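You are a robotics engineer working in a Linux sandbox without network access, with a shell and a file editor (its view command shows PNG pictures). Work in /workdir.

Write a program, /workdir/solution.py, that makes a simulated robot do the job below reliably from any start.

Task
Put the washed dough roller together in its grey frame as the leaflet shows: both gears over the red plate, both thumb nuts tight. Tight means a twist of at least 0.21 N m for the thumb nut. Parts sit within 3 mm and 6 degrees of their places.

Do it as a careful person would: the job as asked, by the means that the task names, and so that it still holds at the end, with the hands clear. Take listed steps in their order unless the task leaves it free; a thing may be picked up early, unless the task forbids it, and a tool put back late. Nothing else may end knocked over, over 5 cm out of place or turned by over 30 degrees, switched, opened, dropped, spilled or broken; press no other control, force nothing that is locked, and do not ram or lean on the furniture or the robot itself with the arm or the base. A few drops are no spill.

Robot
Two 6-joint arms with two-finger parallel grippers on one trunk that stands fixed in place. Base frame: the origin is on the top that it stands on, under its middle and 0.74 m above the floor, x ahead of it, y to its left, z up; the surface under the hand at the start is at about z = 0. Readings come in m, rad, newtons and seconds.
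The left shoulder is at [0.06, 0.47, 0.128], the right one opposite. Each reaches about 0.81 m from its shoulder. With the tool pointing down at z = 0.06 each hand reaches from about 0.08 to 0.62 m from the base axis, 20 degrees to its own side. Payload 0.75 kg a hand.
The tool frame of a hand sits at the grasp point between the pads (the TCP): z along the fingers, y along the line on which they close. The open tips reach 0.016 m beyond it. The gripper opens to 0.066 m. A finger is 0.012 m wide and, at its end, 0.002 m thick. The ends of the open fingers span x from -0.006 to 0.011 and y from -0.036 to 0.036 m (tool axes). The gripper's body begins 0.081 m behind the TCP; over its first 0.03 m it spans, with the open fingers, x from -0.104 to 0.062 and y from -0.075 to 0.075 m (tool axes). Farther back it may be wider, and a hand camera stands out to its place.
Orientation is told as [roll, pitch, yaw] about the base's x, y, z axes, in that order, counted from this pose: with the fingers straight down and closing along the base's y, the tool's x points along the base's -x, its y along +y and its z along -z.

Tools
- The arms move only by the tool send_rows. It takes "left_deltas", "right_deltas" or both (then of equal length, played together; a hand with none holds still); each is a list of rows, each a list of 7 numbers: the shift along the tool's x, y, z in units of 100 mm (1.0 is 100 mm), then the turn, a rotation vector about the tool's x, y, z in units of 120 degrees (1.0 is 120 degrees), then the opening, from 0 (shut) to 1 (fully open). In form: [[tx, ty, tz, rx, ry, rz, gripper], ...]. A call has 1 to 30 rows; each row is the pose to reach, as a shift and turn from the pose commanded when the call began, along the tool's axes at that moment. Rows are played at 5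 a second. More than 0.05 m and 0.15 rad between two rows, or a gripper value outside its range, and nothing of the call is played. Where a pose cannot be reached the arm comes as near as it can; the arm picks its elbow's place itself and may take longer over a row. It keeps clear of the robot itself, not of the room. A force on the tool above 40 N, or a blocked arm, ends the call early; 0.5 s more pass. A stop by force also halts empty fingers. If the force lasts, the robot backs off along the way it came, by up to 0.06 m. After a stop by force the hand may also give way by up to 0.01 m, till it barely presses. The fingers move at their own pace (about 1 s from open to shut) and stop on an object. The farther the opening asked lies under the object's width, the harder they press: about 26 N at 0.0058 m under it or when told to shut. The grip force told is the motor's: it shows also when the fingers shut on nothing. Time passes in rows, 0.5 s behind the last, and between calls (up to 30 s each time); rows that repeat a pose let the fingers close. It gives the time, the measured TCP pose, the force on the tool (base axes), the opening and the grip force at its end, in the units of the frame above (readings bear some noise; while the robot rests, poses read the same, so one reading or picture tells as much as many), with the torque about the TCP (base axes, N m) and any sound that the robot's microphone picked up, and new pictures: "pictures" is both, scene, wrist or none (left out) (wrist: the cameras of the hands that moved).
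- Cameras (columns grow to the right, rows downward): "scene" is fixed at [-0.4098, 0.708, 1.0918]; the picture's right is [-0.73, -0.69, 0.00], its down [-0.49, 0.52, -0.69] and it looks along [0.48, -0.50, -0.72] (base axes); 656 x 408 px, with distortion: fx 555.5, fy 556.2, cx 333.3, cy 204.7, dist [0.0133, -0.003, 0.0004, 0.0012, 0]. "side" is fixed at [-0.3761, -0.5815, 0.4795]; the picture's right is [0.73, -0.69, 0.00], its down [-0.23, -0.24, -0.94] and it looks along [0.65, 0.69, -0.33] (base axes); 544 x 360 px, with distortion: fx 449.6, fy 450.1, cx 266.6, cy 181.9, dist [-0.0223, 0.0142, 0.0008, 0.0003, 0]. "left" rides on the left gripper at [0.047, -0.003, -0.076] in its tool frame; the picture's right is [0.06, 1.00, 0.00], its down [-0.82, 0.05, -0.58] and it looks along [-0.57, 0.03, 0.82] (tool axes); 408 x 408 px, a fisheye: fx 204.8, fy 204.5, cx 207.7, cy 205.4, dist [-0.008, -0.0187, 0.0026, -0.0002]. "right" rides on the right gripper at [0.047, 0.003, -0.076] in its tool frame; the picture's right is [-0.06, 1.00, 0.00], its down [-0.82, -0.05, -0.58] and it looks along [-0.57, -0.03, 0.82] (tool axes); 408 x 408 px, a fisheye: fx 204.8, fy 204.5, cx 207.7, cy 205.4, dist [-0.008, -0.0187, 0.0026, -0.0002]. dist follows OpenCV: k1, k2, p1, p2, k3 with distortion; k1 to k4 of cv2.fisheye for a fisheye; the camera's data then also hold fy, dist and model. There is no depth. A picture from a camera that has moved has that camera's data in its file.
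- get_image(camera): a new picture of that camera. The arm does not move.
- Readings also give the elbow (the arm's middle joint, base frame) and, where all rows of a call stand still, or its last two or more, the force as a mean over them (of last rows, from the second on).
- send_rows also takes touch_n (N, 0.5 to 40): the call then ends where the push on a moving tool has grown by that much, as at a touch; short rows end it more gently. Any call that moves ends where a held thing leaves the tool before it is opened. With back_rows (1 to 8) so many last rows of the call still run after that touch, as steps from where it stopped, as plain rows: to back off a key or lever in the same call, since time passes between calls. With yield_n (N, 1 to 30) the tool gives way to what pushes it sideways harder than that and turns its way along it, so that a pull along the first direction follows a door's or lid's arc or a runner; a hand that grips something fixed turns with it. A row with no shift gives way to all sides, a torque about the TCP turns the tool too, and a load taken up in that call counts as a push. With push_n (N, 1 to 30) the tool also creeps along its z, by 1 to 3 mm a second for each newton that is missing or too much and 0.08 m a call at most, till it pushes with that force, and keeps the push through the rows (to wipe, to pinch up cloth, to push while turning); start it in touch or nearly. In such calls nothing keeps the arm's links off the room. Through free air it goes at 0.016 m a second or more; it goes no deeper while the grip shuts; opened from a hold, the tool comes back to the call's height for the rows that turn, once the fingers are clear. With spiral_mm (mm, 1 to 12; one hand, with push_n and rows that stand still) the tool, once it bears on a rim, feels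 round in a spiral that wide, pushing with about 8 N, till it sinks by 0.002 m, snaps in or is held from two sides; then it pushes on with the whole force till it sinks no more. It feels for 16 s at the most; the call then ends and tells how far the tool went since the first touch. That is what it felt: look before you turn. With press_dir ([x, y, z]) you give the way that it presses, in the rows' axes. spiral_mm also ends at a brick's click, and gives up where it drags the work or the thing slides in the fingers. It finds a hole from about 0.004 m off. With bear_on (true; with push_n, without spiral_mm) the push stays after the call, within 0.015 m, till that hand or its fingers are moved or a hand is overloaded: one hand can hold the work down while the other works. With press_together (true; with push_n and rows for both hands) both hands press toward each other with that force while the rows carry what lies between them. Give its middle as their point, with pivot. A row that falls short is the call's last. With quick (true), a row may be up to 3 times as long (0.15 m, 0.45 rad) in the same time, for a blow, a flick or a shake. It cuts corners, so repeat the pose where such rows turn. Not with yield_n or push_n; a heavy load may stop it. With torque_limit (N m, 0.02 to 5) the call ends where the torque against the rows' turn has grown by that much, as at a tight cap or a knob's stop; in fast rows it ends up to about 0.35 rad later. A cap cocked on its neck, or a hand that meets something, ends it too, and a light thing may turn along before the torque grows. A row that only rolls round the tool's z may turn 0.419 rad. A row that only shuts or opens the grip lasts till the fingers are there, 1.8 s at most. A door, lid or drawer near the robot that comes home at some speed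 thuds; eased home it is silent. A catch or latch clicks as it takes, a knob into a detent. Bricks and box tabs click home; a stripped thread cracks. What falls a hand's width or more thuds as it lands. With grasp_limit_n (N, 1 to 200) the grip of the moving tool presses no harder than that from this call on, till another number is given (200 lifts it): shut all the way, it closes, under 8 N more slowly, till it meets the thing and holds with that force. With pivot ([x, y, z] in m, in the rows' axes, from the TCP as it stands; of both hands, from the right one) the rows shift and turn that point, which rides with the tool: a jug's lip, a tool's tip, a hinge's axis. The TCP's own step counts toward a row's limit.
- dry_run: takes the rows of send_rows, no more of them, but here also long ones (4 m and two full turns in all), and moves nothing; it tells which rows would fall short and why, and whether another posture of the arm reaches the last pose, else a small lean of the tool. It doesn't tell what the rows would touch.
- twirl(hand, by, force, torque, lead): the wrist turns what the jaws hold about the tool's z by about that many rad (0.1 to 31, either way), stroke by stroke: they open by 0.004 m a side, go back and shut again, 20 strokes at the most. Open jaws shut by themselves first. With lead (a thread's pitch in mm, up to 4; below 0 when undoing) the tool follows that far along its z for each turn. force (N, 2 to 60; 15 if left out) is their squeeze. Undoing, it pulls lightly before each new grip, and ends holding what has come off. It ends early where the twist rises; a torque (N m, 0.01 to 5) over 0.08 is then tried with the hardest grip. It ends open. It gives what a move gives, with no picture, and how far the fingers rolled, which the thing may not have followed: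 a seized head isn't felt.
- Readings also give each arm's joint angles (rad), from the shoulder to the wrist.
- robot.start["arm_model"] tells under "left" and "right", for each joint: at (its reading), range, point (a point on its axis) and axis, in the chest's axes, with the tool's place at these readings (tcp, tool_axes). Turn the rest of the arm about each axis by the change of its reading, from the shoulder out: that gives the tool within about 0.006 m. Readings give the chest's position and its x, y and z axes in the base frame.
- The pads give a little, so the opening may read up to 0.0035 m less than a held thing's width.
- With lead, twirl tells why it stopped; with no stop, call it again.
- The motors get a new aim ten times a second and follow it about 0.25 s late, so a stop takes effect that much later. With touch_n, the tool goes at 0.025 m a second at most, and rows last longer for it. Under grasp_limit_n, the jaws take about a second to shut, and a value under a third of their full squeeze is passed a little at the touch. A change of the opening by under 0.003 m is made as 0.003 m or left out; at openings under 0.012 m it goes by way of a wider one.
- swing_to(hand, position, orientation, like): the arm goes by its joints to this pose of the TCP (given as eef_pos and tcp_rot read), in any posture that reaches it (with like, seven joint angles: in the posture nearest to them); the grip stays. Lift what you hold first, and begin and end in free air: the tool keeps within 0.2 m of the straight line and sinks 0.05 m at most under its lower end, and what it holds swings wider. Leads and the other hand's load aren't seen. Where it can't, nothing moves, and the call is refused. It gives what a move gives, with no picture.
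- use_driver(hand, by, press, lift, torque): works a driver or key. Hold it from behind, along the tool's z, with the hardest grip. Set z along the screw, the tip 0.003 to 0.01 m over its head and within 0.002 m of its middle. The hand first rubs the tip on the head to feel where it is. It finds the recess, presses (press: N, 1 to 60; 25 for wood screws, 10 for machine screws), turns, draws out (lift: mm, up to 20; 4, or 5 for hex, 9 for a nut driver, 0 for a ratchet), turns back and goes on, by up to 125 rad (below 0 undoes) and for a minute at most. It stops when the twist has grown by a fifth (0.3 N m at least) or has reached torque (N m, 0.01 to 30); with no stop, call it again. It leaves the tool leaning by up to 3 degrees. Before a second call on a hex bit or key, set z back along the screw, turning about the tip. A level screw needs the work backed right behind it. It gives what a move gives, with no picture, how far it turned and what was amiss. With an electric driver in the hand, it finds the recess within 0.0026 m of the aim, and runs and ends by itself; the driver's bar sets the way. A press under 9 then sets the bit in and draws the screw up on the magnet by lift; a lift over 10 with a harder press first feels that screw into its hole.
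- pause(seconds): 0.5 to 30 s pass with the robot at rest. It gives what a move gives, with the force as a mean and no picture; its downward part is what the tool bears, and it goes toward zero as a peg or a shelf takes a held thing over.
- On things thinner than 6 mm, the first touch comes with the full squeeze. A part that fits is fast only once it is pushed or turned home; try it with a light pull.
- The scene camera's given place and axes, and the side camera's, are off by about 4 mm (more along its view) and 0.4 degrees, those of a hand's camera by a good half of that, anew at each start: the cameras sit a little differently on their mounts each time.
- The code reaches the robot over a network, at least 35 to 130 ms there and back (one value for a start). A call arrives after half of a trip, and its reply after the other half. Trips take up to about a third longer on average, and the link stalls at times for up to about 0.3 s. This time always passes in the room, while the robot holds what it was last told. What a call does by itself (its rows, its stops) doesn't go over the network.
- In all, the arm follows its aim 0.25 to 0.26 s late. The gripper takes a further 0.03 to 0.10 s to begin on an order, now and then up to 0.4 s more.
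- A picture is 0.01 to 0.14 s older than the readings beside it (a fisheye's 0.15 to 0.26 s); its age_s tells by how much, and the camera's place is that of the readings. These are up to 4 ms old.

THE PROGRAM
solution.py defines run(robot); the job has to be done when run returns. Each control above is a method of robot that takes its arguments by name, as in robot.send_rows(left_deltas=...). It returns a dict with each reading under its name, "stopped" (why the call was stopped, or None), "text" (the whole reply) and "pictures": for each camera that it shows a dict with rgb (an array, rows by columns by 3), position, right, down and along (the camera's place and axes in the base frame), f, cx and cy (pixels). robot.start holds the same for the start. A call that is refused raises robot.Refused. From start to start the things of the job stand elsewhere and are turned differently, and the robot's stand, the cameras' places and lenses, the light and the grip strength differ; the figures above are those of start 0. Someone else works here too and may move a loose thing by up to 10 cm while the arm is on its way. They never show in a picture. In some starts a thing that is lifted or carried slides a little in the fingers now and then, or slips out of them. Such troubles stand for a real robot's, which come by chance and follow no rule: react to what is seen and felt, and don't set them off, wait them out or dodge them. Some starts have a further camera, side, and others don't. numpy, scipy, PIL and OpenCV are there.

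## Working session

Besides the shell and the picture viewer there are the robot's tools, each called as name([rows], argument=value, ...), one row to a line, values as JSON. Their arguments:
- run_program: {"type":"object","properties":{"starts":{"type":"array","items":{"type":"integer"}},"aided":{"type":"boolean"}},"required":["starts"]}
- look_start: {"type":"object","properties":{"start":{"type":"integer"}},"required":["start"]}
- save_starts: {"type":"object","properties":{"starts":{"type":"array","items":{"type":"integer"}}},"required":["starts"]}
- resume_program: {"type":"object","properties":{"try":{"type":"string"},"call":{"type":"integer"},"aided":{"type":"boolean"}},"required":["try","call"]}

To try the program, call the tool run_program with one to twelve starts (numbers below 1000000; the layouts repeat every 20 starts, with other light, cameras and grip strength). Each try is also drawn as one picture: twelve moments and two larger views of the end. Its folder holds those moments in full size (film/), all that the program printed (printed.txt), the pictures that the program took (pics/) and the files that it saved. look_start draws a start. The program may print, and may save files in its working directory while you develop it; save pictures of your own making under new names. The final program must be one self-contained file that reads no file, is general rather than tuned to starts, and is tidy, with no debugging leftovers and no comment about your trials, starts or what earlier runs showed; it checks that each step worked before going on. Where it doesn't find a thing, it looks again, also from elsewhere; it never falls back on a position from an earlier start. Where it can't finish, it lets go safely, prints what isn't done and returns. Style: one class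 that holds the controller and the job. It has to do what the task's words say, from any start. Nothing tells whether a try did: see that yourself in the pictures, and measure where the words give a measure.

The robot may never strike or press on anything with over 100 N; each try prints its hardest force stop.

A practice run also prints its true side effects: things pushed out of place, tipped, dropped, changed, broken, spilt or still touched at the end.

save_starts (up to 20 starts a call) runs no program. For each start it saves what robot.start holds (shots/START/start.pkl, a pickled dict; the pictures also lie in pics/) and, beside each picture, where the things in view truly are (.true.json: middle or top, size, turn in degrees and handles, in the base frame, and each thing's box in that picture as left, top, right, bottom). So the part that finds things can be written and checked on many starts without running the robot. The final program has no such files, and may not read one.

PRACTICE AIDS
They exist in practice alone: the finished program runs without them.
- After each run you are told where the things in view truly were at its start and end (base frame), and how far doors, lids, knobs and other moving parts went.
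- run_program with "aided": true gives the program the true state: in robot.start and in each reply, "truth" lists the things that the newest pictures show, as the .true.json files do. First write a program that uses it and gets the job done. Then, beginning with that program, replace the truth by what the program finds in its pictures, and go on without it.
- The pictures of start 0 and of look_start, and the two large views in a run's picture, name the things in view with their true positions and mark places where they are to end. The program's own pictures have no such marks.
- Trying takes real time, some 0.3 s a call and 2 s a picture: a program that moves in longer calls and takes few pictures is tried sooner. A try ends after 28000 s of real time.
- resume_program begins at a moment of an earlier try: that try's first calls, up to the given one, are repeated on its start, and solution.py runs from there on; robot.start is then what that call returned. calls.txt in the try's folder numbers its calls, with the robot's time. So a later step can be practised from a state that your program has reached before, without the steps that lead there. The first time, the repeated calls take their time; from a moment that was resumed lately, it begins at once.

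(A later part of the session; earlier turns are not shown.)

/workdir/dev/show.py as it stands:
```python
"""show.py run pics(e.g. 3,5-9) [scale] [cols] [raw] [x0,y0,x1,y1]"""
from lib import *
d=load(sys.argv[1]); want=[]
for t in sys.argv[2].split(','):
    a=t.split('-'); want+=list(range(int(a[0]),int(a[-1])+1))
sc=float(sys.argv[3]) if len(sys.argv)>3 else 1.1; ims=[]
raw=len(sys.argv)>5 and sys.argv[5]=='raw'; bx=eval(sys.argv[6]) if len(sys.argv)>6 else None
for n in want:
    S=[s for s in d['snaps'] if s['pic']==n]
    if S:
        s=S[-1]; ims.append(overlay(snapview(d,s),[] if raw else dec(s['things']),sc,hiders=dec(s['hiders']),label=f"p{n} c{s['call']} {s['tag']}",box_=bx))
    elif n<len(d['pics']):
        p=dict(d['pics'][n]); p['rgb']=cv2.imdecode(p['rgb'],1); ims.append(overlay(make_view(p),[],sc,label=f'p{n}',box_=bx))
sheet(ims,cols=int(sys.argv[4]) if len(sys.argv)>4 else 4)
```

run_program(starts=[101,105,106,110,112,113,114,115,116,117,118,119], aided=true)

```text
start 101: the program ran to its end; ended at 1375 s after 818 calls; force stops 0; side effects: none; picture: runs/018_start101/film.png
truly, at the start (base frame, m): lower bearing block middle [0.429, -0.408, 0.009], turned 68.0 degrees; lower bearing block middle [0.437, -0.259, 0.009], turned -22.0 degrees; middle bearing block middle [0.213, 0.01, 0.021], turned -27.0 degrees; middle bearing block middle [0.158, -0.122, 0.021], turned 82.0 degrees; upper bearing block middle [0.203, -0.24, 0.019], turned -141.0 degrees; upper bearing block middle [0.373, -0.267, 0.019], turned 29.0 degrees; handwheel roller middle [0.32, 0.164, 0.036], turned -91.0 degrees; plain roller middle [0.41, 0.17, 0.036], turned -92.0 degrees; dough chute middle [0.52, 0.22, 0.017], turned 25.0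 degrees; dough chute middle [0.336, -0.372, 0.017], turned 3.0 degrees; bridge bar middle [0.453, -0.03, 0.006], turned -86.0 degrees; thumb nut middle [0.654, 0.224, 0.008], turned -63.0 degrees; thumb nut middle [0.24, -0.344, 0.008], turned 150.0 degrees; roller rest middle [0.365, 0.177, 0.02], turned -91.0 degrees
truly, at the end (base frame, m): lower bearing block middle [0.32, -0.015, 0.039], turned -90.0 degrees; lower bearing block middle [0.32, -0.145, 0.039], turned 90.0 degrees; middle bearing block middle [0.32, -0.145, 0.069], turned -90.0 degrees; middle bearing block middle [0.32, -0.015, 0.069], turned 90.0 degrees; upper bearing block middle [0.32, -0.015, 0.108], turned -90.0 degrees; upper bearing block middle [0.32, -0.145, 0.108], turned 90.0 degrees; handwheel roller middle [0.32, -0.095, 0.048], turned -90.0 degrees; plain roller middle [0.32, -0.086, 0.089], turned -90.0 degrees; dough chute middle [0.267, -0.08, 0.063], turned 90.0 degrees; dough chute middle [0.373, -0.08, 0.063], turned -90.0 degrees; bridge bar middle [0.321, -0.081, 0.134], turned -90.0 degrees; thumb nut middle [0.293, -0.015, 0.148], turned -160.0 degrees; thumb nut middle [0.347, -0.145, 0.148], turned -42.0 degrees; roller rest middle [0.361, 0.189, 0.02], turned -97.0 degrees
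calls 818 pics 120 cpu 150

start 105: the program ran to its end; ended at 1099 s after 673 calls; force stops 0; side effects: none; picture: runs/018_start105/film.png
truly, at the start (base frame, m): lower bearing block middle [0.23, -0.327, 0.009], turned 158.0 degrees; lower bearing block middle [0.464, -0.49, 0.009], turned -113.0 degrees; middle bearing block middle [0.463, -0.402, 0.021], turned -66.0 degrees; middle bearing block middle [0.194, -0.188, 0.021], turned -125.0 degrees; upper bearing block middle [0.552, -0.362, 0.019], turned -59.0 degrees; upper bearing block middle [0.373, -0.405, 0.019], turned 140.0 degrees; handwheel roller middle [0.163, 0.159, 0.036], turned -89.0 degrees; plain roller middle [0.253, 0.168, 0.036], turned -89.0 degrees; dough chute middle [0.516, 0.232, 0.017], turned -38.0 degrees; dough chute middle [0.369, -0.302, 0.017], turned 163.0 degrees; bridge bar middle [0.461, -0.034, 0.006], turned -89.0 degrees; thumb nut middle [0.461, 0.139, 0.008], turned 4.0 degrees; thumb nut middle [0.133, -0.287, 0.008], turned -146.0 degrees; roller rest middle [0.207, 0.174, 0.02], turned -89.0 degrees
truly, at the end (base frame, m): lower bearing block middle [0.32, -0.015, 0.039], turned 90.0 degrees; middle bearing block middle [0.32, -0.145, 0.069], turned -90.0 degrees; middle bearing block middle [0.32, -0.015, 0.069], turned -90.0 degrees; upper bearing block middle [0.32, -0.015, 0.108], turned -90.0 degrees; upper bearing block middle [0.32, -0.145, 0.108], turned -90.0 degrees; handwheel roller middle [0.321, -0.094, 0.048], turned -90.0 degrees; plain roller middle [0.321, -0.086, 0.089], turned -90.0 degrees; dough chute middle [0.267, -0.08, 0.063], turned -90.0 degrees; dough chute middle [0.373, -0.08, 0.063], turned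 -90.0 degrees; bridge bar middle [0.32, -0.08, 0.134], turned -90.0 degrees; thumb nut middle [0.293, -0.015, 0.148], turned -15.0 degrees; thumb nut middle [0.347, -0.145, 0.148], turned 21.0 degrees; roller rest middle [0.208, 0.174, 0.02], turned -89.0 degrees
calls 673 pics 76 cpu 73

start 106: the program ran to its end; ended at 1076 s after 635 calls; force stops 0; side effects: none; picture: runs/018_start106/film.png
truly, at the start (base frame, m): lower bearing block middle [0.545, -0.217, 0.009], turned -103.0 degrees; lower bearing block middle [0.429, -0.181, 0.009], turned -144.0 degrees; middle bearing block middle [0.29, -0.11, 0.021], turned 128.0 degrees; middle bearing block middle [0.16, 0.083, 0.021], turned -41.0 degrees; upper bearing block middle [0.214, -0.084, 0.019], turned 46.0 degrees; upper bearing block middle [0.55, -0.298, 0.019], turned 37.0 degrees; handwheel roller middle [0.269, 0.346, 0.036], turned -68.0 degrees; plain roller middle [0.349, 0.388, 0.036], turned -68.0 degrees; dough chute middle [0.522, 0.35, 0.017], turned 115.0 degrees; dough chute middle [0.277, -0.217, 0.017], turned 71.0 degrees; bridge bar middle [0.458, 0.164, 0.006], turned -102.0 degrees; thumb nut middle [0.504, 0.489, 0.008], turned 16.0 degrees; thumb nut middle [0.368, -0.214, 0.008], turned -148.0 degrees; roller rest middle [0.305, 0.376, 0.02], turned -68.0 degrees; dough roller leaflet middle [0.634, 0.07, 0.133], turned -90.0 degrees
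truly, at the end (base frame, m): lower bearing block middle [0.32, 0.005, 0.039], turned -90.0 degrees; lower bearing block middle [0.32, 0.135, 0.039], turned -90.0 degrees; middle bearing block middle [0.32, 0.005, 0.069], turned 90.0 degrees; middle bearing block middle [0.32, 0.135, 0.069], turned 90.0 degrees; upper bearing block middle [0.32, 0.135, 0.108], turned -90.0 degrees; upper bearing block middle [0.32, 0.005, 0.108], turned 90.0 degrees; handwheel roller middle [0.32, 0.055, 0.048], turned -90.0 degrees; plain roller middle [0.32, 0.064, 0.089], turned -90.0 degrees; dough chute middle [0.373, 0.07, 0.063], turned 90.0 degrees; dough chute middle [0.267, 0.07, 0.063], turned -90.0 degrees; bridge bar middle [0.32, 0.07, 0.134], turned 90.0 degrees; thumb nut middle [0.293, 0.135, 0.148], turned 0.0 degrees; thumb nut middle [0.347, 0.005, 0.148], turned -105.0 degrees; roller rest middle [0.305, 0.377, 0.02], turned -68.0 degrees
calls 635 pics 74 cpu 72

start 110: the program ran to its end; ended at 1099 s after 668 calls; force stops 0; side effects: none; picture: runs/018_start110/film.png
truly, at the start (base frame, m): lower bearing block middle [0.337, -0.301, 0.009], turned -164.0 degrees; lower bearing block middle [0.4, -0.471, 0.009], turned -160.0 degrees; middle bearing block middle [0.233, -0.293, 0.021], turned -39.0 degrees; middle bearing block middle [0.068, -0.192, 0.021], turned -66.0 degrees; upper bearing block middle [0.133, -0.164, 0.019], turned -7.0 degrees; upper bearing block middle [0.112, -0.036, 0.019], turned 26.0 degrees; handwheel roller middle [0.149, 0.138, 0.036], turned -89.0 degrees; plain roller middle [0.239, 0.148, 0.036], turned -89.0 degrees; dough chute middle [0.355, 0.185, 0.017], turned -64.0 degrees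; dough chute middle [0.491, -0.442, 0.017], turned -65.0 degrees; bridge bar middle [0.419, -0.087, 0.006], turned -90.0 degrees; thumb nut middle [0.451, 0.276, 0.008], turned -143.0 degrees; thumb nut middle [0.063, -0.124, 0.008], turned -13.0 degrees
truly, at the end (base frame, m): lower bearing block middle [0.27, -0.015, 0.039], turned -90.0 degrees; lower bearing block middle [0.27, -0.145, 0.039], turned 90.0 degrees; middle bearing block middle [0.27, -0.145, 0.069], turned 90.0 degrees; middle bearing block middle [0.27, -0.015, 0.069], turned 90.0 degrees; upper bearing block middle [0.27, -0.145, 0.108], turned 90.0 degrees; upper bearing block middle [0.27, -0.015, 0.108], turned -90.0 degrees; handwheel roller middle [0.269, -0.095, 0.048], turned -90.0 degrees; plain roller middle [0.27, -0.087, 0.089], turned -90.0 degrees; dough chute middle [0.217, -0.08, 0.063], turned -90.0 degrees; dough chute middle [0.323, -0.08, 0.063], turned -90.0 degrees; bridge bar middle [0.27, -0.079, 0.134], turned 90.0 degrees; thumb nut middle [0.243, -0.015, 0.148], turned -135.0 degrees; thumb nut middle [0.297, -0.145, 0.148], turned 154.0 degrees; roller rest middle [0.193, 0.153, 0.02], turned -89.0 degrees
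calls 668 pics 82 cpu 78

start 112: the program ran to its end; ended at 1120 s after 697 calls; force stops 0; side effects: none; picture: runs/018_start112/film.png
truly, at the start (base frame, m): lower bearing block middle [0.442, -0.262, 0.009], turned 43.0 degrees; lower bearing block middle [0.183, -0.155, 0.009], turned 110.0 degrees; middle bearing block middle [0.274, -0.097, 0.021], turned 25.0 degrees; middle bearing block middle [0.306, -0.174, 0.021], turned 124.0 degrees; upper bearing block middle [0.184, 0.094, 0.019], turned -17.0 degrees; upper bearing block middle [0.361, -0.109, 0.019], turned 36.0 degrees; handwheel roller middle [0.244, 0.323, 0.036], turned -56.0 degrees; plain roller middle [0.314, 0.38, 0.036], turned -56.0 degrees; dough chute middle [0.516, 0.423, 0.017], turned -73.0 degrees; dough chute middle [0.541, -0.318, 0.017], turned -146.0 degrees; bridge bar middle [0.45, 0.276, 0.006], turned -88.0 degrees; thumb nut middle [0.429, 0.436, 0.008], turned 119.0 degrees; thumb nut middle [0.374, -0.185, 0.008], turned -154.0 degrees; roller rest middle [0.273, 0.359, 0.02], turned -56.0 degrees; dough roller leaflet middle [0.634, 0.07, 0.133], turned -90.0 degrees
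truly, at the end (base frame, m): lower bearing block middle [0.32, 0.135, 0.039], turned -90.0 degrees; lower bearing block middle [0.32, 0.005, 0.039], turned 90.0 degrees; middle bearing block middle [0.32, 0.135, 0.069], turned -90.0 degrees; middle bearing block middle [0.32, 0.005, 0.069], turned -90.0 degrees; upper bearing block middle [0.32, 0.135, 0.108], turned -90.0 degrees; upper bearing block middle [0.32, 0.005, 0.108], turned -90.0 degrees; handwheel roller middle [0.32, 0.055, 0.048], turned -90.0 degrees; plain roller middle [0.32, 0.064, 0.089], turned -90.0 degrees; dough chute middle [0.373, 0.07, 0.063], turned -90.0 degrees; dough chute middle [0.267, 0.07, 0.063], turned -90.0 degrees; bridge bar middle [0.32, 0.07, 0.134], turned 90.0 degrees; thumb nut middle [0.293, 0.135, 0.148], turned 152.0 degrees; thumb nut middle [0.347, 0.005, 0.148], turned -64.0 degrees; roller rest middle [0.274, 0.36, 0.02], turned -56.0 degrees
calls 697 pics 82 cpu 79

start 113: the program ran to its end; ended at 1043 s after 639 calls; force stops 0; side effects: none; picture: runs/018_start113/film.png
truly, at the start (base frame, m): lower bearing block middle [0.493, -0.147, 0.009], turned -61.0 degrees; lower bearing block middle [0.331, -0.14, 0.009], turned 125.0 degrees; middle bearing block middle [0.107, -0.228, 0.021], turned -46.0 degrees; middle bearing block middle [0.139, 0.03, 0.021], turned -151.0 degrees; upper bearing block middle [0.406, -0.151, 0.019], turned -33.0 degrees; upper bearing block middle [0.411, -0.227, 0.019], turned -47.0 degrees; handwheel roller middle [0.213, 0.277, 0.036], turned -114.0 degrees; plain roller middle [0.299, 0.248, 0.036], turned -114.0 degrees; dough chute middle [0.422, 0.191, 0.017], turned 88.0 degrees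; dough chute middle [0.319, -0.309, 0.017], turned 119.0 degrees; bridge bar middle [0.451, 0.002, 0.006], turned -91.0 degrees; thumb nut middle [0.499, 0.367, 0.008], turned -127.0 degrees; thumb nut middle [0.552, -0.262, 0.008], turned 138.0 degrees; roller rest middle [0.26, 0.272, 0.02], turned -114.0 degrees; dough roller leaflet middle [0.634, 0.02, 0.133], turned -90.0 degrees
truly, at the end (base frame, m): lower bearing block middle [0.32, -0.045, 0.039], turned -90.0 degrees; lower bearing block middle [0.32, 0.085, 0.039], turned 90.0 degrees; middle bearing block middle [0.32, -0.045, 0.069], turned -90.0 degrees; middle bearing block middle [0.32, 0.085, 0.069], turned -90.0 degrees; upper bearing block middle [0.32, -0.045, 0.108], turned 90.0 degrees; upper bearing block middle [0.32, 0.085, 0.108], turned 90.0 degrees; handwheel roller middle [0.319, 0.005, 0.048], turned -90.0 degrees; plain roller middle [0.32, 0.013, 0.089], turned -90.0 degrees; dough chute middle [0.373, 0.02, 0.063], turned 90.0 degrees; dough chute middle [0.267, 0.02, 0.063], turned -91.0 degrees; bridge bar middle [0.321, 0.019, 0.134], turned -90.0 degrees; thumb nut middle [0.293, 0.085, 0.148], turned -119.0 degrees; thumb nut middle [0.347, -0.045, 0.148], turned -78.0 degrees; roller rest middle [0.26, 0.272, 0.02], turned -114.0 degrees
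calls 639 pics 84 cpu 83

start 114: the program ran to its end; ended at 1324 s after 814 calls; force stops 2, the hardest at 61 N; side effects: none; picture: runs/018_start114/film.png
truly, at the start (base frame, m): lower bearing block middle [0.384, -0.113, 0.009], turned 56.0 degrees; lower bearing block middle [0.153, -0.071, 0.009], turned -164.0 degrees; middle bearing block middle [0.259, -0.208, 0.021], turned 109.0 degrees; middle bearing block middle [0.259, -0.152, 0.021], turned -100.0 degrees; upper bearing block middle [0.466, -0.29, 0.019], turned 166.0 degrees; upper bearing block middle [0.318, -0.11, 0.019], turned 14.0 degrees; handwheel roller middle [0.204, 0.36, 0.036], turned -100.0 degrees; plain roller middle [0.294, 0.353, 0.036], turned -100.0 degrees; dough chute middle [0.42, 0.469, 0.017], turned 14.0 degrees; dough chute middle [0.396, -0.196, 0.017], turned -169.0 degrees; bridge bar middle [0.479, -0.001, 0.006], turned -87.0 degrees; thumb nut middle [0.5, 0.31, 0.008], turned 105.0 degrees; thumb nut middle [0.538, -0.252, 0.008], turned 11.0 degrees; dough roller leaflet middle [0.634, 0.07, 0.133], turned -90.0 degrees; roller rest middle [0.25, 0.367, 0.02], turned -100.0 degrees
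truly, at the end (base frame, m): lower bearing block middle [0.32, 0.005, 0.039], turned -90.0 degrees; lower bearing block middle [0.32, 0.135, 0.039], turned 90.0 degrees; middle bearing block middle [0.32, 0.005, 0.069], turned 90.0 degrees; middle bearing block middle [0.32, 0.135, 0.069], turned -90.0 degrees; upper bearing block middle [0.32, 0.005, 0.108], turned 90.0 degrees; upper bearing block middle [0.32, 0.135, 0.108], turned 90.0 degrees; handwheel roller middle [0.32, 0.055, 0.048], turned -90.0 degrees; plain roller middle [0.32, 0.063, 0.089], turned -90.0 degrees; dough chute middle [0.373, 0.07, 0.063], turned 90.0 degrees; dough chute middle [0.267, 0.07, 0.063], turned 90.0 degrees; bridge bar middle [0.319, 0.069, 0.134], turned -90.0 degrees; thumb nut middle [0.293, 0.135, 0.148], turned 88.0 degrees; thumb nut middle [0.347, 0.005, 0.148], turned 158.0 degrees; roller rest middle [0.25, 0.367, 0.02], turned -100.0 degrees
calls 814 pics 98 cpu 99

start 115: the program ran to its end; ended at 1419 s after 839 calls; force stops 0; side effects: none; picture: runs/018_start115/film.png
truly, at the start (base frame, m): lower bearing block middle [0.536, -0.435, 0.009], turned -49.0 degrees; lower bearing block middle [0.186, -0.053, 0.009], turned 94.0 degrees; middle bearing block middle [0.39, 0.13, 0.021], turned -26.0 degrees; middle bearing block middle [0.361, -0.358, 0.021], turned -73.0 degrees; upper bearing block middle [0.552, -0.359, 0.019], turned -111.0 degrees; upper bearing block middle [0.238, -0.25, 0.019], turned 107.0 degrees; handwheel roller middle [0.174, 0.255, 0.036], turned -111.0 degrees; plain roller middle [0.262, 0.232, 0.036], turned -111.0 degrees; dough chute middle [0.402, 0.261, 0.017], turned -31.0 degrees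; dough chute middle [0.474, -0.26, 0.017], turned 86.0 degrees; bridge bar middle [0.46, -0.042, 0.006], turned -86.0 degrees; thumb nut middle [0.586, 0.279, 0.008], turned 38.0 degrees; thumb nut middle [0.434, -0.356, 0.008], turned -133.0 degrees; roller rest middle [0.221, 0.253, 0.02], turned -111.0 degrees
truly, at the end (base frame, m): lower bearing block middle [0.32, -0.095, 0.039], turned -90.0 degrees; lower bearing block middle [0.32, 0.035, 0.039], turned -90.0 degrees; middle bearing block middle [0.32, 0.035, 0.069], turned -90.0 degrees; middle bearing block middle [0.319, -0.095, 0.069], turned 90.0 degrees; upper bearing block middle [0.32, 0.035, 0.108], turned -90.0 degrees; upper bearing block middle [0.32, -0.095, 0.108], turned 90.0 degrees; handwheel roller middle [0.32, -0.044, 0.048], turned -90.0 degrees; plain roller middle [0.319, -0.036, 0.089], turned -90.0 degrees; dough chute middle [0.241, 0.146, 0.028], turned -31.0 degrees; dough chute middle [0.373, -0.03, 0.063], turned -90.0 degrees; bridge bar middle [0.32, -0.03, 0.134], turned -90.0 degrees; thumb nut middle [0.293, 0.035, 0.148], turned 22.0 degrees; thumb nut middle [0.347, -0.095, 0.148], turned 9.0 degrees; roller rest middle [0.222, 0.254, 0.02], turned -110.0 degrees
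calls 839 pics 134 cpu 121

start 116: the program ran to its end; ended at 1066 s after 640 calls; force stops 0; side effects: none; picture: runs/018_start116/film.png
truly, at the start (base frame, m): lower bearing block middle [0.383, -0.365, 0.009], turned 101.0 degrees; lower bearing block middle [0.176, -0.245, 0.009], turned -5.0 degrees; middle bearing block middle [0.087, 0.026, 0.021], turned -26.0 degrees; middle bearing block middle [0.368, -0.097, 0.021], turned -87.0 degrees; upper bearing block middle [0.202, -0.151, 0.019], turned 171.0 degrees; upper bearing block middle [0.079, -0.133, 0.019], turned -24.0 degrees; handwheel roller middle [0.135, 0.246, 0.036], turned -91.0 degrees; plain roller middle [0.225, 0.253, 0.036], turned -91.0 degrees; dough chute middle [0.335, 0.206, 0.017], turned 61.0 degrees; dough chute middle [0.477, -0.267, 0.017], turned -27.0 degrees; bridge bar middle [0.365, 0.033, 0.006], turned -93.0 degrees; thumb nut middle [0.466, 0.306, 0.008], turned 150.0 degrees; thumb nut middle [0.339, -0.164, 0.008], turned 33.0 degrees; dough roller leaflet middle [0.523, 0.038, 0.133], turned -89.0 degrees; roller rest middle [0.18, 0.259, 0.02], turned -91.0 degrees
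truly, at the end (base frame, m): lower bearing block middle [0.22, 0.085, 0.039], turned -90.0 degrees; middle bearing block middle [0.22, 0.085, 0.069], turned -90.0 degrees; middle bearing block middle [0.22, -0.045, 0.069], turned 90.0 degrees; upper bearing block middle [0.22, -0.045, 0.108], turned -90.0 degrees; upper bearing block middle [0.22, 0.085, 0.108], turned 90.0 degrees; handwheel roller middle [0.22, 0.005, 0.048], turned -90.0 degrees; plain roller middle [0.22, 0.014, 0.089], turned -90.0 degrees; dough chute middle [0.273, 0.02, 0.063], turned -90.0 degrees; dough chute middle [0.167, 0.02, 0.063], turned -90.0 degrees; bridge bar middle [0.22, 0.021, 0.134], turned 90.0 degrees; thumb nut middle [0.193, 0.085, 0.148], turned 8.0 degrees; thumb nut middle [0.247, -0.045, 0.148], turned -119.0 degrees; roller rest middle [0.18, 0.259, 0.02], turned -91.0 degrees
calls 640 pics 78 cpu 85

start 117: the program ran to its end; ended at 1013 s after 643 calls; force stops 0; side effects: none; picture: runs/018_start117/film.png
truly, at the start (base frame, m): lower bearing block middle [0.094, -0.059, 0.009], turned 155.0 degrees; lower bearing block middle [0.252, -0.35, 0.009], turned -124.0 degrees; middle bearing block middle [0.403, -0.393, 0.021], turned 141.0 degrees; middle bearing block middle [0.292, -0.407, 0.021], turned -86.0 degrees; upper bearing block middle [0.394, -0.231, 0.019], turned 105.0 degrees; upper bearing block middle [0.509, -0.325, 0.019], turned 180.0 degrees; handwheel roller middle [0.142, 0.249, 0.036], turned -116.0 degrees; plain roller middle [0.227, 0.217, 0.036], turned -116.0 degrees; dough chute middle [0.468, 0.383, 0.017], turned -117.0 degrees; dough chute middle [0.187, -0.219, 0.017], turned 173.0 degrees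; bridge bar middle [0.414, -0.019, 0.006], turned 81.0 degrees; thumb nut middle [0.456, 0.258, 0.008], turned 19.0 degrees; thumb nut middle [0.335, -0.319, 0.008], turned -7.0 degrees; roller rest middle [0.188, 0.243, 0.02], turned -116.0 degrees
truly, at the end (base frame, m): lower bearing block middle [0.27, 0.035, 0.039], turned 90.0 degrees; lower bearing block middle [0.27, -0.095, 0.039], turned 90.0 degrees; middle bearing block middle [0.27, 0.035, 0.069], turned 90.0 degrees; middle bearing block middle [0.27, -0.095, 0.069], turned -90.0 degrees; upper bearing block middle [0.27, -0.095, 0.108], turned 90.0 degrees; upper bearing block middle [0.27, 0.035, 0.108], turned 90.0 degrees; handwheel roller middle [0.27, -0.045, 0.048], turned -90.0 degrees; plain roller middle [0.27, -0.037, 0.089], turned -90.0 degrees; dough chute middle [0.217, -0.03, 0.063], turned -90.0 degrees; dough chute middle [0.323, -0.03, 0.063], turned -90.0 degrees; bridge bar middle [0.271, -0.031, 0.134], turned 90.0 degrees; thumb nut middle [0.243, 0.035, 0.148], turned -69.0 degrees; thumb nut middle [0.297, -0.095, 0.148], turned 176.0 degrees; roller rest middle [0.189, 0.242, 0.02], turned -116.0 degrees
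calls 643 pics 74 cpu 72

start 118: the program ran to its end; ended at 1080 s after 685 calls; force stops 0; side effects: none; picture: runs/018_start118/film.png
truly, at the start (base frame, m): lower bearing block middle [0.405, -0.291, 0.009], turned -140.0 degrees; lower bearing block middle [0.35, -0.363, 0.009], turned 95.0 degrees; middle bearing block middle [0.166, 0.082, 0.021], turned 29.0 degrees; middle bearing block middle [0.137, -0.046, 0.021], turned -59.0 degrees; upper bearing block middle [0.422, 0.087, 0.019], turned 133.0 degrees; upper bearing block middle [0.539, -0.413, 0.019], turned -167.0 degrees; handwheel roller middle [0.185, 0.251, 0.036], turned -118.0 degrees; plain roller middle [0.268, 0.216, 0.036], turned -118.0 degrees; dough chute middle [0.345, -0.222, 0.017], turned 178.0 degrees; dough chute middle [0.443, -0.43, 0.017], turned 90.0 degrees; bridge bar middle [0.467, -0.03, 0.006], turned -90.0 degrees; thumb nut middle [0.387, 0.204, 0.008], turned -159.0 degrees; thumb nut middle [0.209, -0.275, 0.008], turned 157.0 degrees; roller rest middle [0.23, 0.243, 0.02], turned -118.0 degrees
truly, at the end (base frame, m): lower bearing block middle [0.32, 0.035, 0.039], turned 90.0 degrees; lower bearing block middle [0.32, -0.095, 0.039], turned 90.0 degrees; middle bearing block middle [0.32, 0.035, 0.069], turned 90.0 degrees; middle bearing block middle [0.319, -0.095, 0.069], turned 90.0 degrees; upper bearing block middle [0.32, 0.035, 0.108], turned -90.0 degrees; upper bearing block middle [0.32, -0.095, 0.108], turned 90.0 degrees; handwheel roller middle [0.32, -0.045, 0.048], turned -90.0 degrees; plain roller middle [0.319, -0.036, 0.089], turned -90.0 degrees; dough chute middle [0.267, -0.03, 0.063], turned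 90.0 degrees; dough chute middle [0.373, -0.03, 0.063], turned 90.0 degrees; bridge bar middle [0.32, -0.03, 0.134], turned -90.0 degrees; thumb nut middle [0.293, 0.035, 0.148], turned -167.0 degrees; thumb nut middle [0.347, -0.095, 0.148], turned -82.0 degrees; roller rest middle [0.23, 0.243, 0.02], turned -118.0 degrees
calls 685 pics 91 cpu 81

start 119: the program ran to its end; ended at 491 s after 236 calls; force stops 0; side effects: none; picture: runs/018_start119/film.png
truly, at the start (base frame, m): lower bearing block middle [0.2, 0.069, 0.009], turned -68.0 degrees; lower bearing block middle [0.537, -0.312, 0.009], turned 65.0 degrees; middle bearing block middle [0.474, -0.147, 0.021], turned 56.0 degrees; middle bearing block middle [0.132, -0.145, 0.021], turned -71.0 degrees; upper bearing block middle [0.413, -0.178, 0.019], turned 82.0 degrees; upper bearing block middle [0.496, -0.224, 0.019], turned 30.0 degrees; handwheel roller middle [0.197, 0.316, 0.036], turned -109.0 degrees; plain roller middle [0.285, 0.296, 0.036], turned -109.0 degrees; dough chute middle [0.486, 0.302, 0.017], turned -93.0 degrees; dough chute middle [0.333, -0.297, 0.017], turned 124.0 degrees; bridge bar middle [0.467, 0.02, 0.006], turned -90.0 degrees; thumb nut middle [0.494, 0.155, 0.008], turned 165.0 degrees; thumb nut middle [0.343, -0.151, 0.008], turned -30.0 degrees; roller rest middle [0.244, 0.316, 0.02], turned -109.0 degrees; dough roller leaflet middle [0.634, 0.02, 0.133], turned -90.0 degrees
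truly, at the end (base frame, m): lower bearing block middle [0.32, 0.085, 0.039], turned 90.0 degrees; lower bearing block middle [0.32, -0.045, 0.039], turned 90.0 degrees; middle bearing block middle [0.32, -0.045, 0.069], turned 90.0 degrees; middle bearing block middle [0.263, -0.031, 0.019], turned -165.0 degrees; upper bearing block middle [0.413, -0.178, 0.019], turned 82.0 degrees; upper bearing block middle [0.496, -0.224, 0.019], turned 30.0 degrees; handwheel roller middle [0.319, 0.006, 0.048], turned -90.0 degrees; plain roller middle [0.285, 0.296, 0.036], turned -109.0 degrees; dough chute middle [0.486, 0.302, 0.017], turned -93.0 degrees; dough chute middle [0.333, -0.297, 0.017], turned 124.0 degrees; bridge bar middle [0.467, 0.02, 0.006], turned -90.0 degrees; thumb nut middle [0.494, 0.155, 0.008], turned 165.0 degrees; thumb nut middle [0.343, -0.151, 0.008], turned -30.0 degrees; roller rest middle [0.244, 0.316, 0.02], turned -109.0 degrees
Not done: no middle bearing block was found that a hand can take. Still to set in: middle bearing block, plain roller, upper bearing block, dough chute, bridge bar, thumb nut.
calls 236 pics 76 cpu 82
```

```bash
cd /workdir && python dev/sum.py 018 22
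```

```text
018_start101
 43 p19   unlist lower bearing block [ 425.6 -417. ] 0.3 0.01 0.08 <lower bearing>
 45 p20   unlist lower bearing block [ 389. -432.9] 0.3 0.02 0.09 <lower bearing>
 53 p21 STOP send_rows stopped in row 6 (right hand): the held thing left the tool; the commanded pose is now the measured one at [ 366.2 -459.8 62.6] <lower bearing>
 53 p21 SLIP lower bearing block [ 355.4 -454.1 44.6] <lower bearing>
116 p31   held 0.51 0.87 0.9 [-0.5 -0.2 0.4 0.6 -0.2 0.3] w 22.3 <lower bearing>
119 p32   held 0.43 0.91 0.9 [ 0.2 -0.1 -0.1 -0. 1.1 0.3] w 22.3 <lower bearing>
140 p35 ! absent lower bearing block <lower bearing>
140 p35 NO PLAN lower bearing block 0 [] [42] <lower bearing>
156 p43   frame 0.0 0.0 [ 0. 0. 0. 0. 0. 0.] <lower bearing>
162 p46   frame 0.0 0.0 [ 0. 0. 0. 0. 0. 0.] <lower bearing>
164 p47   frame 0.0 0.0 [ 0. 0. 0. 0. 0. 0.] <lower bearing>
176 p52 ! inspect lower bearing block [319.4 -17.3 41.5] 4 0.75 (([317.9, -16.5, 39.9]), ([-0., -0., -1.])) <lower bearing>
179 p53   close look 0.5 [-1. -8.2 0.1 -0.2 -0. -6. ] z -0.1 <lower bearing>
181 p54   close look 0.5 [ 0.5 8.4 -0.1 0.2 0. 6.4] z 0.1 <lower bearing>
193 p56 STOP send_rows stopped in row 17 (left hand): the held thing left the tool; the commanded pose is now the measured one at [ 92.8 129.8 71.6] w <lower bearing>
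193 p56 SLIP lower bearing block [ 94.8 128.7 61.9] <lower bearing>
222 p62   unlist handwheel roller [ 318.6 177.3] 0.46 0.0 0.36 <handwheel roller>
289 p74   held 0.77 0.96 0.93 [ 1.8 0.1 3.7 -0.5 3.3 0.2] w 21.8 <middle bearing>
303 p74   seated [-0.7 0.1 -2.7 0.1 0.1 0.1] <middle bearing>
333 p80   close look 0.73 [-7.7 -5. 0. 0. -0. -4.7] z -1.7 <plain roller>
405 p92   seated [-0.4 0.3 -2.4 0.1 0.1 -0.1] <upper bearing>
468 p104  frame 0.0 0.0 [ 0. 0. 0. 0. 0. 0.] <bridge bar>
018_start105

018_start106
248 p49   unlist upper bearing block [ 249.2 28. ] 0.42 0.59 0.32 <upper bearing>
511 p72   entered [ 0.1 -0.3 -11.5 -0.7 0.5 -0.2] entry 16.0 <thumb nut>
628 p73   screwed 0.38 base 0.08 h 2.1 strained 0.3 <thumb nut>
018_start110
 43 p19   close look 0.5 [ 2.2 8.3 0. -0. 0. 2. ] z 1.0 <lower bearing>
101 p30   held 0.76 0.41 0.95 [ 0.9 -0.1 0.7 0.2 4.5 0.1] w 39.5 <handwheel roller>
127 p33   close look 0.67 [ 2. 7.8 0. -0. 0. 2.3] z -0.4 <middle bearing>
139 p36   held 0.69 0.87 0.9 [ 0.5 0.2 4.4 -0.8 0.9 -0.1] w 21.7 <middle bearing>
156 p38   close look 0.7 [ 7.3 0.6 0. 0. -0. 2.2] z -0.3 <middle bearing>
176 p41   seated [ 0.4 -0. -5.2 -0.2 0.4 -0.1] <middle bearing>
181 p42   check middle bearing block 0.64 0.79 0.64 0.81 [-0.2 0.2 5.2 -0.4 1.2 -0.3] <middle bearing>
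184 p43   check middle bearing block 0.64 0.81 0.64 0.8 [-1.1 -0.1 5.5 -0.6 1.3 -0.7] <middle bearing>
187 p44   check middle bearing block 0.61 0.74 0.61 0.76 [ 0.3 0. 5.8 -0.7 1.7 -0.8] <middle bearing>
187 p44 ! rework handwheel roller <middle bearing>
231 p50   entered [ 0.9 -0.3 -5.4 0.6 0. -0.2] entry 6.0 <plain roller>
238 p50   seated [-0.1 1. -6.3 0.5 0. -0.1] <plain roller>
270 p56   close look 0.58 [-8.1 -0.1 -0. -0. -0. 0.8] z -0.4 <upper bearing>
317 p65   close look 0.81 [10.2 -2.6 0. 0. -0. 1.9] z -1.5 <dough chute>
340 p70   close look 0.69 [ 8.3 10.7 0. -0. -0. 1.7] z -0.9 <bridge bar>
018_start112
523 p77 ! put aside True False <thumb nut>
018_start113
 43 p19   close look 0.74 [-7.1 0.6 -0. 0. 0. -0.2] z -1.0 <lower bearing>
 62 p23   check lower bearing block 0.71 0.24 0.38 0.69 [ 0.6 -0.8 -0. 0.6 -0.3 -0.7] <lower bearing>
018_start114
 54 p22   held 0.76 0.91 0.94 [ 1.1 0. 3.3 0.2 7.4 0.1] w 22.4 <lower bearing>
 77 p26 STOP send_rows stopped in row 17 (right hand): the held thing left the tool; the commanded pose is now the measured one at [340.4 -46.4 176.5] <lower bearing>
 77 p26 SLIP lower bearing block [339.6 -50.1 153.2] <lower bearing>
329 p66   held 0.79 0.99 0.54 [-3.7 -0.7 13.2 1.5 -3.4 0.6] w 2.6 <dough chute>
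355 p70   held 0.81 0.95 0.55 [-2.6 0.2 9.1 0. 2.2 0.8] w 2.6 <dough chute>
583 p85 ! put aside True False <thumb nut>
604 p89 ! put aside True False <thumb nut>
624 p93   held 0.8 0.89 0.77 [ 0.6 0.3 0.9 -0.8 4.7 -0.1] w 27.1 <thumb nut>
624 p93 ! put aside True False <thumb nut>
745 p97 STOP send_rows stopped in row 2 (left hand): the force on the tool passed its limit at 61 N (the readings are from after the stop); the comman <thumb nut>
807 p97   screwed 0.33 base 0.06 h 2.4 strained 2.4 <thumb nut>
018_start115
 44 p19   close look 0.75 [15.2 -9.4 -0. -0. -0. 2.2] z -6.3 <lower bearing>
 66 p23   entered [ -1.9 -2.9 -94.5 -0.5 0.9 -0.6] entry 98.0 <lower bearing>
 68 p24   held 0.75 0.62 0.88 [ 0.3 -0. -0.8 -0.3 5.6 0.1] w 22.2 <lower bearing>
 82 p26   close look 0.8 [ 8.8 16.3 0. -0. -0. 2.3] z 1.3 <lower bearing>
139 p36   close look 0.71 [13.8 1.7 0. 0. -0. 3.3] z -3.9 <middle bearing>
215 p50   close look 0.6 [12.3 7.2 -0. -0. -0. 1.1] z -1.5 <upper bearing>
296 p66   held 0.81 0.98 0.56 [-0.8 -0. 3.8 0.3 -1.1 0.1] w 3.0 <dough chute>
311 p69   unlist bridge bar [477. -63.4] 0.51 0.53 0.4 <bridge bar>
311 p69 NO PLAN bridge bar 0 [] [16] <bridge bar>
323 p72 STOP send_rows stopped in row 12 (right hand): the held thing left the tool; the commanded pose is now the measured one at [322.3 -36.9 199.4] <bridge bar>
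323 p72 SLIP bridge bar [322.2 -33.7 177.9] <bridge bar>
326 p73 NO PLAN bridge bar 0 [] [16] <bridge bar>
348 p84   frame 0.0 0.0 [ 0. 0. 0. 0. 0. 0.] <bridge bar>
350 p85   frame 0.0 0.0 [ 0. 0. 0. 0. 0. 0.] <bridge bar>
362 p90 ! inspect bridge bar [321.8 -58.1 122.6] 4 0.0 False <bridge bar>
373 p94 ! inspect bridge bar [ 370.8 71.5 101.7] 4 0.0 False <bridge bar>
379 p96   frame 0.0 0.0 [ 0. 0. 0. 0. 0. 0.] <bridge bar>
381 p97   frame 0.0 0.0 [ 0. 0. 0. 0. 0. 0.] <bridge bar>
384 p98   frame 0.0 0.0 [ 0. 0. 0. 0. 0. 0.] <bridge bar>
384 p98 ! inspect bridge bar [ 328.8 -710.5 27.5] 4 0.24 (([ 336.2, -734.5, 17.8]), ([ 0.5, -0. , 0.9])) <bridge bar>
387 p99   frame 0.0 0.0 [ 0. 0. 0. 0. 0. 0.] <bridge bar>
389 p100  frame 0.0 0.0 [ 0. 0. 0. 0. 0. 0.] <bridge bar>
018_start116
 43 p19   close look 0.76 [ 7.9 -4. -0. -0. -0. -2.6] z -0.5 <lower bearing>
 65 p24   close look 0.71 [-8.7 -0.8 0. -0. 0. -2.4] z 1.9 <lower bearing>
131 p36   close look 0.7 [-9.1 -9.2 -0. 0. 0. -1.1] z 0.7 <middle bearing>
285 p62   close look 0.73 [-9.6 7.9 0. -0. -0. -1. ] z 0.4 <dough chute>
018_start117

018_start118
 43 p19   close look 0.77 [ 9.3 1.4 -0. -0. -0. -4.2] z -1.9 <lower bearing>
134 p37   held 0.75 0.92 0.9 [ 0. -0. 5.1 0.4 0.2 -0.2] w 21.8 <middle bearing>
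184 p44 STOP send_rows heard: thud | stopped in row 8 (left hand): the held thing left the tool; the commanded pose is now the measured one at [ 293.7 <plain roller>
184 p44 SLIP plain roller [ 296.7 145.5 216.1] <plain roller>
187 p45 NO PLAN plain roller 0 [] [18] <plain roller>
191 p47   unlist thumb nut [ 386.2 205.9] 0.55 0.0 0.16 <plain roller>
245 p60   held 0.79 0.98 0.85 [-0.5 0.1 3.8 -0.4 3.7 -0.1] w 22.1 <upper bearing>
257 p62   close look 0.57 [ 1.4 9.6 -0. 0. -0. 2.6] z -5.1 <upper bearing>
341 p77   unlist bridge bar [474.3 -39.4] 0.62 0.55 0.49 <bridge bar>
341 p77 NO PLAN bridge bar 0 [] [17] <bridge bar>
018_start119
 64 p23   close look 0.7 [ 5.2 7.5 0. -0. 0. 1.6] z -1.7 <lower bearing>
134 p36 STOP send_rows stopped in row 7 (right hand): the held thing left the tool; the commanded pose is now the measured one at [208.5 -73. 175.8] w <middle bearing>
134 p36 SLIP middle bearing block [214. -71.8 133.5] <middle bearing>
162 p42 NO PLAN middle bearing block 0 [] [21] <middle bearing>
178 p50   frame 0.0 0.0 [ 0. 0. 0. 0. 0. 0.] <middle bearing>
184 p53   frame 0.0 0.0 [ 0. 0. 0. 0. 0. 0.] <middle bearing>
186 p54   frame 0.0 0.0 [ 0. 0. 0. 0. 0. 0.] <middle bearing>
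198 p59 ! inspect middle bearing block [268.2 -30.1 31.2] 4 0.67 (([266.2, -27.5, 20.3]), ([-1., -0., 0.])) <middle bearing>
198 p59 NO PLAN middle bearing block 1 [0] [21] <middle bearing>
214 p67   frame 0.0 0.01 [ 0. 0. 0. 0. 0. 0.] <middle bearing>
220 p70   frame 0.0 0.0 [ 0. 0. 0. 0. 0. 0.] <middle bearing>
222 p71   frame 0.0 0.0 [ 0. 0. 0. 0. 0. 0.] <middle bearing>
234 p76 ! inspect middle bearing block [268.6 -30. 31.3] 4 0.68 (([266.7, -28.3, 19.7]), ([-1., -0., 0.])) <middle bearing>
234 p76 NO PLAN middle bearing block 1 [0] [21] <middle bearing>
234 p76 GIVE UP no middle bearing block was found that a hand can take <middle bearing>
```

```bash
cd /workdir/dev && python show.py 018_start119 36,37,56-59 1.2 3 && grep -n "" ../runs/018_start119/log.txt | sed -n '/SLIP/,$p' | grep -v "frame\|settle" | cut -c1-200 | head -40
```

```text
101:134 p36 SLIP middle bearing block [214. -71.8 133.5]
102:134 p36 CHECKPOINT slip cpu 37 clock 267
103:137 p37 CHECKPOINT plan cpu 38 clock 269
104:137 p37 PLAN middle bearing block right from [ 483.5 -149. 0. ] to [ 65. 0.] via None cost 4.1=0.1+4.0+0.0 tilt 10 drop 0.0
105:139 p38   close look 0.69 [ 1.6 5.9 0. -0. 0. -0.2] z -1.4
106:141 p39   close look 0.7 [-0.4 -0.1 -0. 0. -0. 0.4] z -0.7
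108:146 p39   gripped 22.2 [ 0. -0.2 0. -0.1 0. -0.1]
109:148 p40   held 0.7 0.82 0.87 [-0.1 0.3 0.9 -0.4 0.1 -0.5] w 22.2
110:149 p40 CHECKPOINT set_in cpu 40 clock 288
111:150 p41   held 0.7 0.88 0.84 [-0.3 -0.2 3.1 0.3 0.7 -0.1] w 22.2
114:155 p41   entered [ -0.9 0. -68.8 -0. 0.1 0.1] entry 80.0
115:157 p41   pressed 1.5 [-0.7 -0.3 -0.6 -0.5 0.1 -0.1] F -11.7
116:157 p41   seated [-0.7 -0.3 -0.6 -0.5 0.1 -0.1]
118:162 p42   check middle bearing block 0.62 0.72 0.62 0.78 [ 0.6 -1. 0.1 -1.2 -0.1 -0.4]
119:162 p42 CHECKPOINT plan cpu 41 clock 309
120:162 p42 NO PLAN middle bearing block 0 [] [21]
134:189 p55 CHECKPOINT search cpu 48 clock 365
135:189 p55   lumps [(1444, ([268.2, -30.1, 31.2]))]
140:198 p59   lumps [(432, ([268. , -26.9, 22.5])), (1, ([291., -2., 26.]))]
141:198 p59 ! inspect middle bearing block [268.2 -30.1 31.2] 4 0.67 (([266.2, -27.5, 20.3]), ([-1., -0., 0.]))
142:198 p59 NO PLAN middle bearing block 1 [0] [21]
156:225 p72 CHECKPOINT search cpu 68 clock 452
157:225 p72   lumps [(1435, ([268.6, -30. , 31.3]))]
162:234 p76   lumps [(423, ([268.4, -27.5, 22.8]))]
163:234 p76 ! inspect middle bearing block [268.6 -30. 31.3] 4 0.68 (([266.7, -28.3, 19.7]), ([-1., -0., 0.]))
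164:234 p76 NO PLAN middle bearing block 1 [0] [21]
165:234 p76 GIVE UP no middle bearing block was found that a hand can take
```

View /workdir/v/a.png

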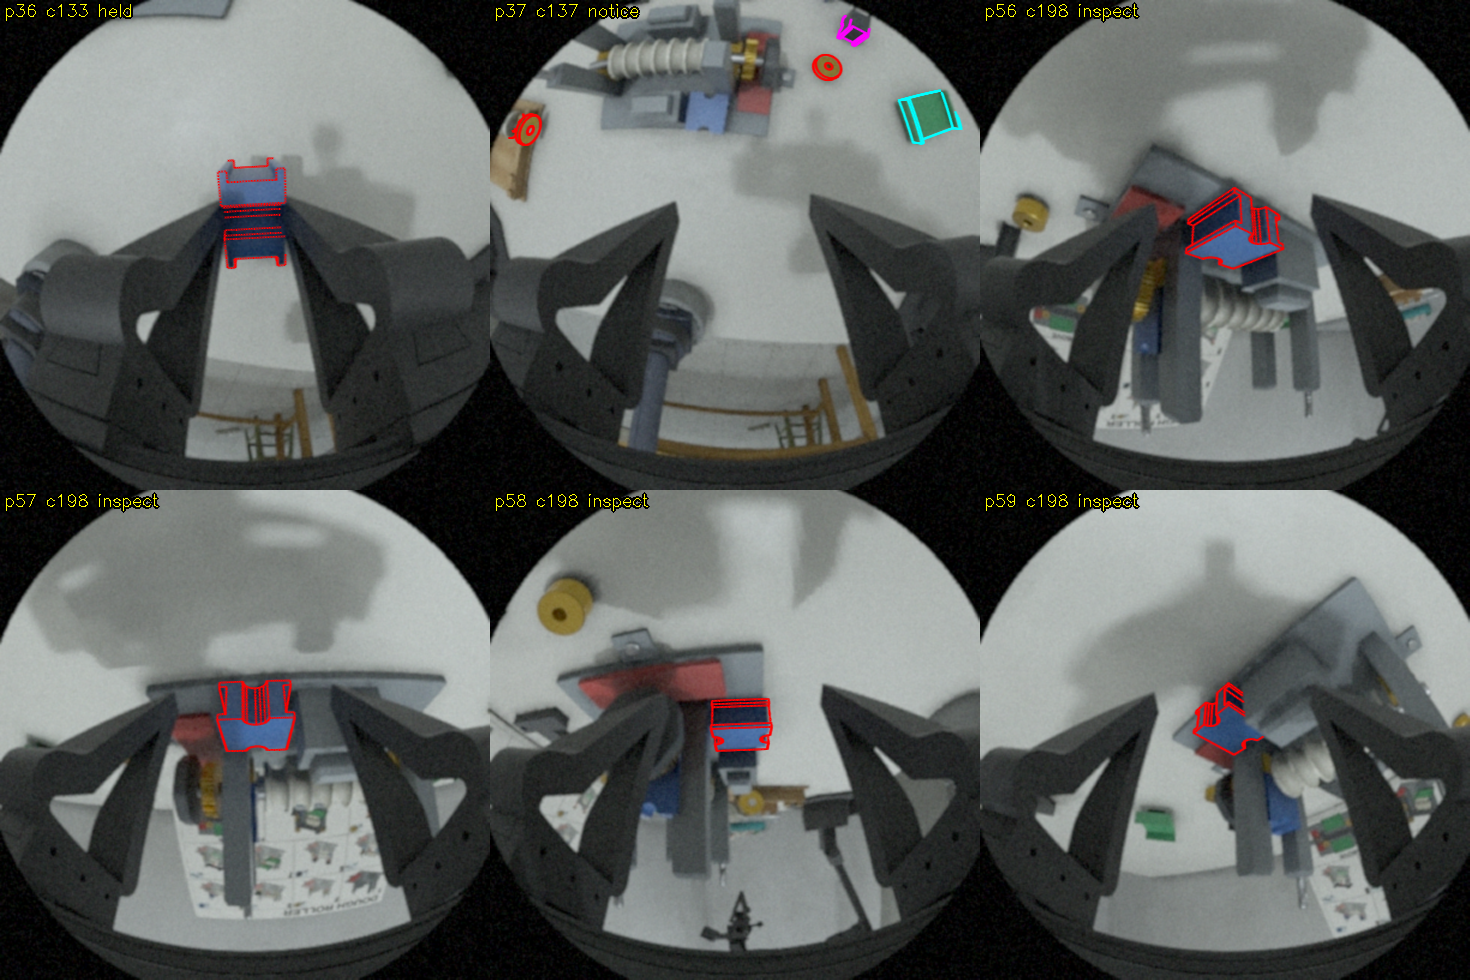

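```bash
cd /workdir/dev && python show.py 018_start115 69,70,72,73,74,75,87-92 0.9 4 && grep -n "" ../runs/018_start115/log.txt | sed -n '/unlist bridge/,$p' | grep -v "  frame\|settle\|CHECKP" | cut -c1-220 | head -50
```

```text
220:311 p69   unlist bridge bar [477. -63.4] 0.51 0.53 0.4
221:311 p69   close look 0.81 [ 0. 0. 0. 0. 0. 0.] z False
223:311 p69 NO PLAN bridge bar 0 [] [16]
225:313 p70 PLAN bridge bar right from [462.3 -45.2 0. ] to [ 0. 0.] via None cost 2.5=2.2+0.3+0.0 tilt 20 drop 0.0
226:315 p71   close look 0.76 [-1.5 3.1 -0. -0. 0. 0. ] z -3.7
228:320 p71   gripped 27.4 [ 1.2 0. -0.7 -0.5 -0. -0. ]
229:322 p72   held 0.85 0.72 0.58 [-0.1 0.1 -0. -0. 0.2 0. ] w 27.4
230:323 p72 STOP send_rows stopped in row 12 (right hand): the held thing left the tool; the commanded pose is now the measured one at [322.3 -36.9 199.4] w 0.0
231:323 p72 SLIP bridge bar [322.2 -33.7 177.9]
234:326 p73 NO PLAN bridge bar 0 [] [16]
249:353 p86   lumps [(1638, ([ 131.6, -430.6, 65.1])), (916, ([321.8, -58.1, 122.6])), (781, ([ 370.8, 71.5, 101.7])), (744, ([ 328.8, -710.5, 27.5])), (640, ([ 667.9, -376.6, 72.8]))]
254:362 p90   lumps [(656, ([ 227.1, 62.3, 137.1])), (80, ([264.4, -88.4, 22.3])), (47, ([ 301.7, 73.2, 154.8])), (47, ([379.5, -89.6, 23.6])), (30, ([ 249.7, 146.4, 105.3]))]
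255:362 p90 ! inspect bridge bar [321.8 -58.1 122.6] 4 0.0 False
260:373 p94   lumps [(144, ([ 111.7, 11.4, 17.1])), (25, ([ 373.9, 20.1, 15.9])), (12, ([340. , -19.5, 19. ])), (8, ([ 330.4, 82. , 47.9])), (7, ([200., -12., 95.]))]
261:373 p94 ! inspect bridge bar [ 370.8 71.5 101.7] 4 0.0 False
266:384 p98   lumps [(427, ([ 330.5, -725.3, 8. ])), (1, ([ 340., -618., 61.])), (1, ([ 417., -723., 54.]))]
267:384 p98 ! inspect bridge bar [ 328.8 -710.5 27.5] 4 0.24 (([ 336.2, -734.5, 17.8]), ([ 0.5, -0. , 0.9]))
271:391 p101  lumps [(325, ([ 730.7, -311.2, 31.7])), (56, ([ 731.5, -477.8, 14. ])), (13, ([ 601.2, -289. , 13.1])), (11, ([ 567.8, -282.6, 5. ])), (5, ([ 628.4, -282. , 5. ]))]
272:391 p101! inspect bridge bar [ 667.9 -376.6 72.8] 3 0.0 False
277:400 p105PLAN bridge bar left from [141.4 -9.9 12. ] to [ 0. 0.] via (([143. , -54.8]), ([-1., 0., 0.])) cost 21.4=7.2+2.5+8.0 tilt 30 drop 0.0
278:403 p106  close look 0.77 [ 2. 0.1 0. 0. -0. 0.3] z 1.0
280:409 p106  gripped 27.4 [ 0.2 0.2 0.6 0.2 0.2 -0.4]
281:411 p107  held 0.81 0.94 0.51 [-0.2 0.4 -0. -0. -0.4 0.3] w 27.4
282:414 p108  held 0.79 0.92 0.52 [-0. 0. 0. 0.1 -0. -0.1] w 27.4
283:416 p108  set down [-0.4 0.2 -1. 0.3 -0.3 -0.4]
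285:419 p108PLAN bridge bar right from [143. -54.8 77. ] to [ 0. 0.] via None cost 3.7=3.0+0.7+0.0 tilt 60 drop 0.0
286:421 p108  route short by 6.7 ends [30.0, -0.4] gap -5.5
287:424 p109  unlist bridge bar [143. -54.8] 0.25 0.27 0.14
288:424 p109  close look 0.77 [ 0. 0. 0. 0. 0. 0.] z False
290:424 p109PLAN bridge bar left from [ 157.4 52.2 12. ] to [ 0. 0.] via (([143. , -54.8]), ([-1., 0., 0.])) cost 14.8=0.7+2.5+8.0 tilt 30 drop 0.0
291:429 p110  close look 0.69 [-2.7 7.4 -0. -0. -0. 1.2] z 0.8
292:431 p111  close look 0.7 [ 1.1 -0.3 -0. 0. 0. -0.1] z 0.7
294:436 p111  gripped 27.4 [ 0.5 -0.3 -0. -0.2 -0.2 0.1]
295:438 p112  held 0.85 0.9 0.51 [ 1.2 0.4 -1.3 0.3 -0.4 -0.1] w 27.4
296:438 p112  route short by 7.2 ends [-2.9, -2.1] gap 2.1
297:441 p113  held 0.82 0.93 0.51 [ 0. 0.1 -0. -0.1 -0.1 -0. ] w 27.4
298:443 p113  set down [ 0.5 1.4 -1.2 0.6 -0.3 -0.3]
300:446 p113PLAN bridge bar right from [143. -54.8 77. ] to [ 0. 0.] via None cost 3.7=3.0+0.7+0.0 tilt 60 drop 0.0
301:448 p113  route short by 6.7 ends [30.0, -0.4] gap -5.5
302:451 p114  unlist bridge bar [143. -54.8] 0.24 0.09 0.09
303:451 p114  close look 0.7 [ 0. 0. 0. 0. 0. 0.] z False
305:451 p114NO PLAN bridge bar 0 [] [16]
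308:456 p116PLAN bridge bar left from [ 94.1 -129.2 12. ] to [ 0. 0.] via (([143. , -54.8]), ([-1., 0., 0.])) cost 14.8=0.7+2.5+8.0 tilt 30 drop 0.0
309:460 p117  close look 0.7 [-1.7 -3.1 0. 0. -0. 0.3] z 2.2
311:466 p117  gripped 27.4 [-0.2 0.2 -2.7 -0. -0.3 0.1]
312:468 p118  held 0.84 0.98 0.73 [ 0.2 0.4 0.2 0.2 -0.4 0.1] w 27.4
313:471 p119  held 0.8 0.97 0.74 [ 0.2 -0. 0.1 -0.1 -0.1 -0. ] w 27.4
314:473 p119  set down [-0.9 1.1 -1.2 0.3 -0.3 -0.2]
316:476 p119PLAN bridge bar right from [143. -54.8 77. ] to [ 0. 0.] via None cost 3.7=3.0+0.7+0.0 tilt 60 drop 0.0
317:478 p119  route short by 6.7 ends [30.0, -0.4] gap -5.5
```

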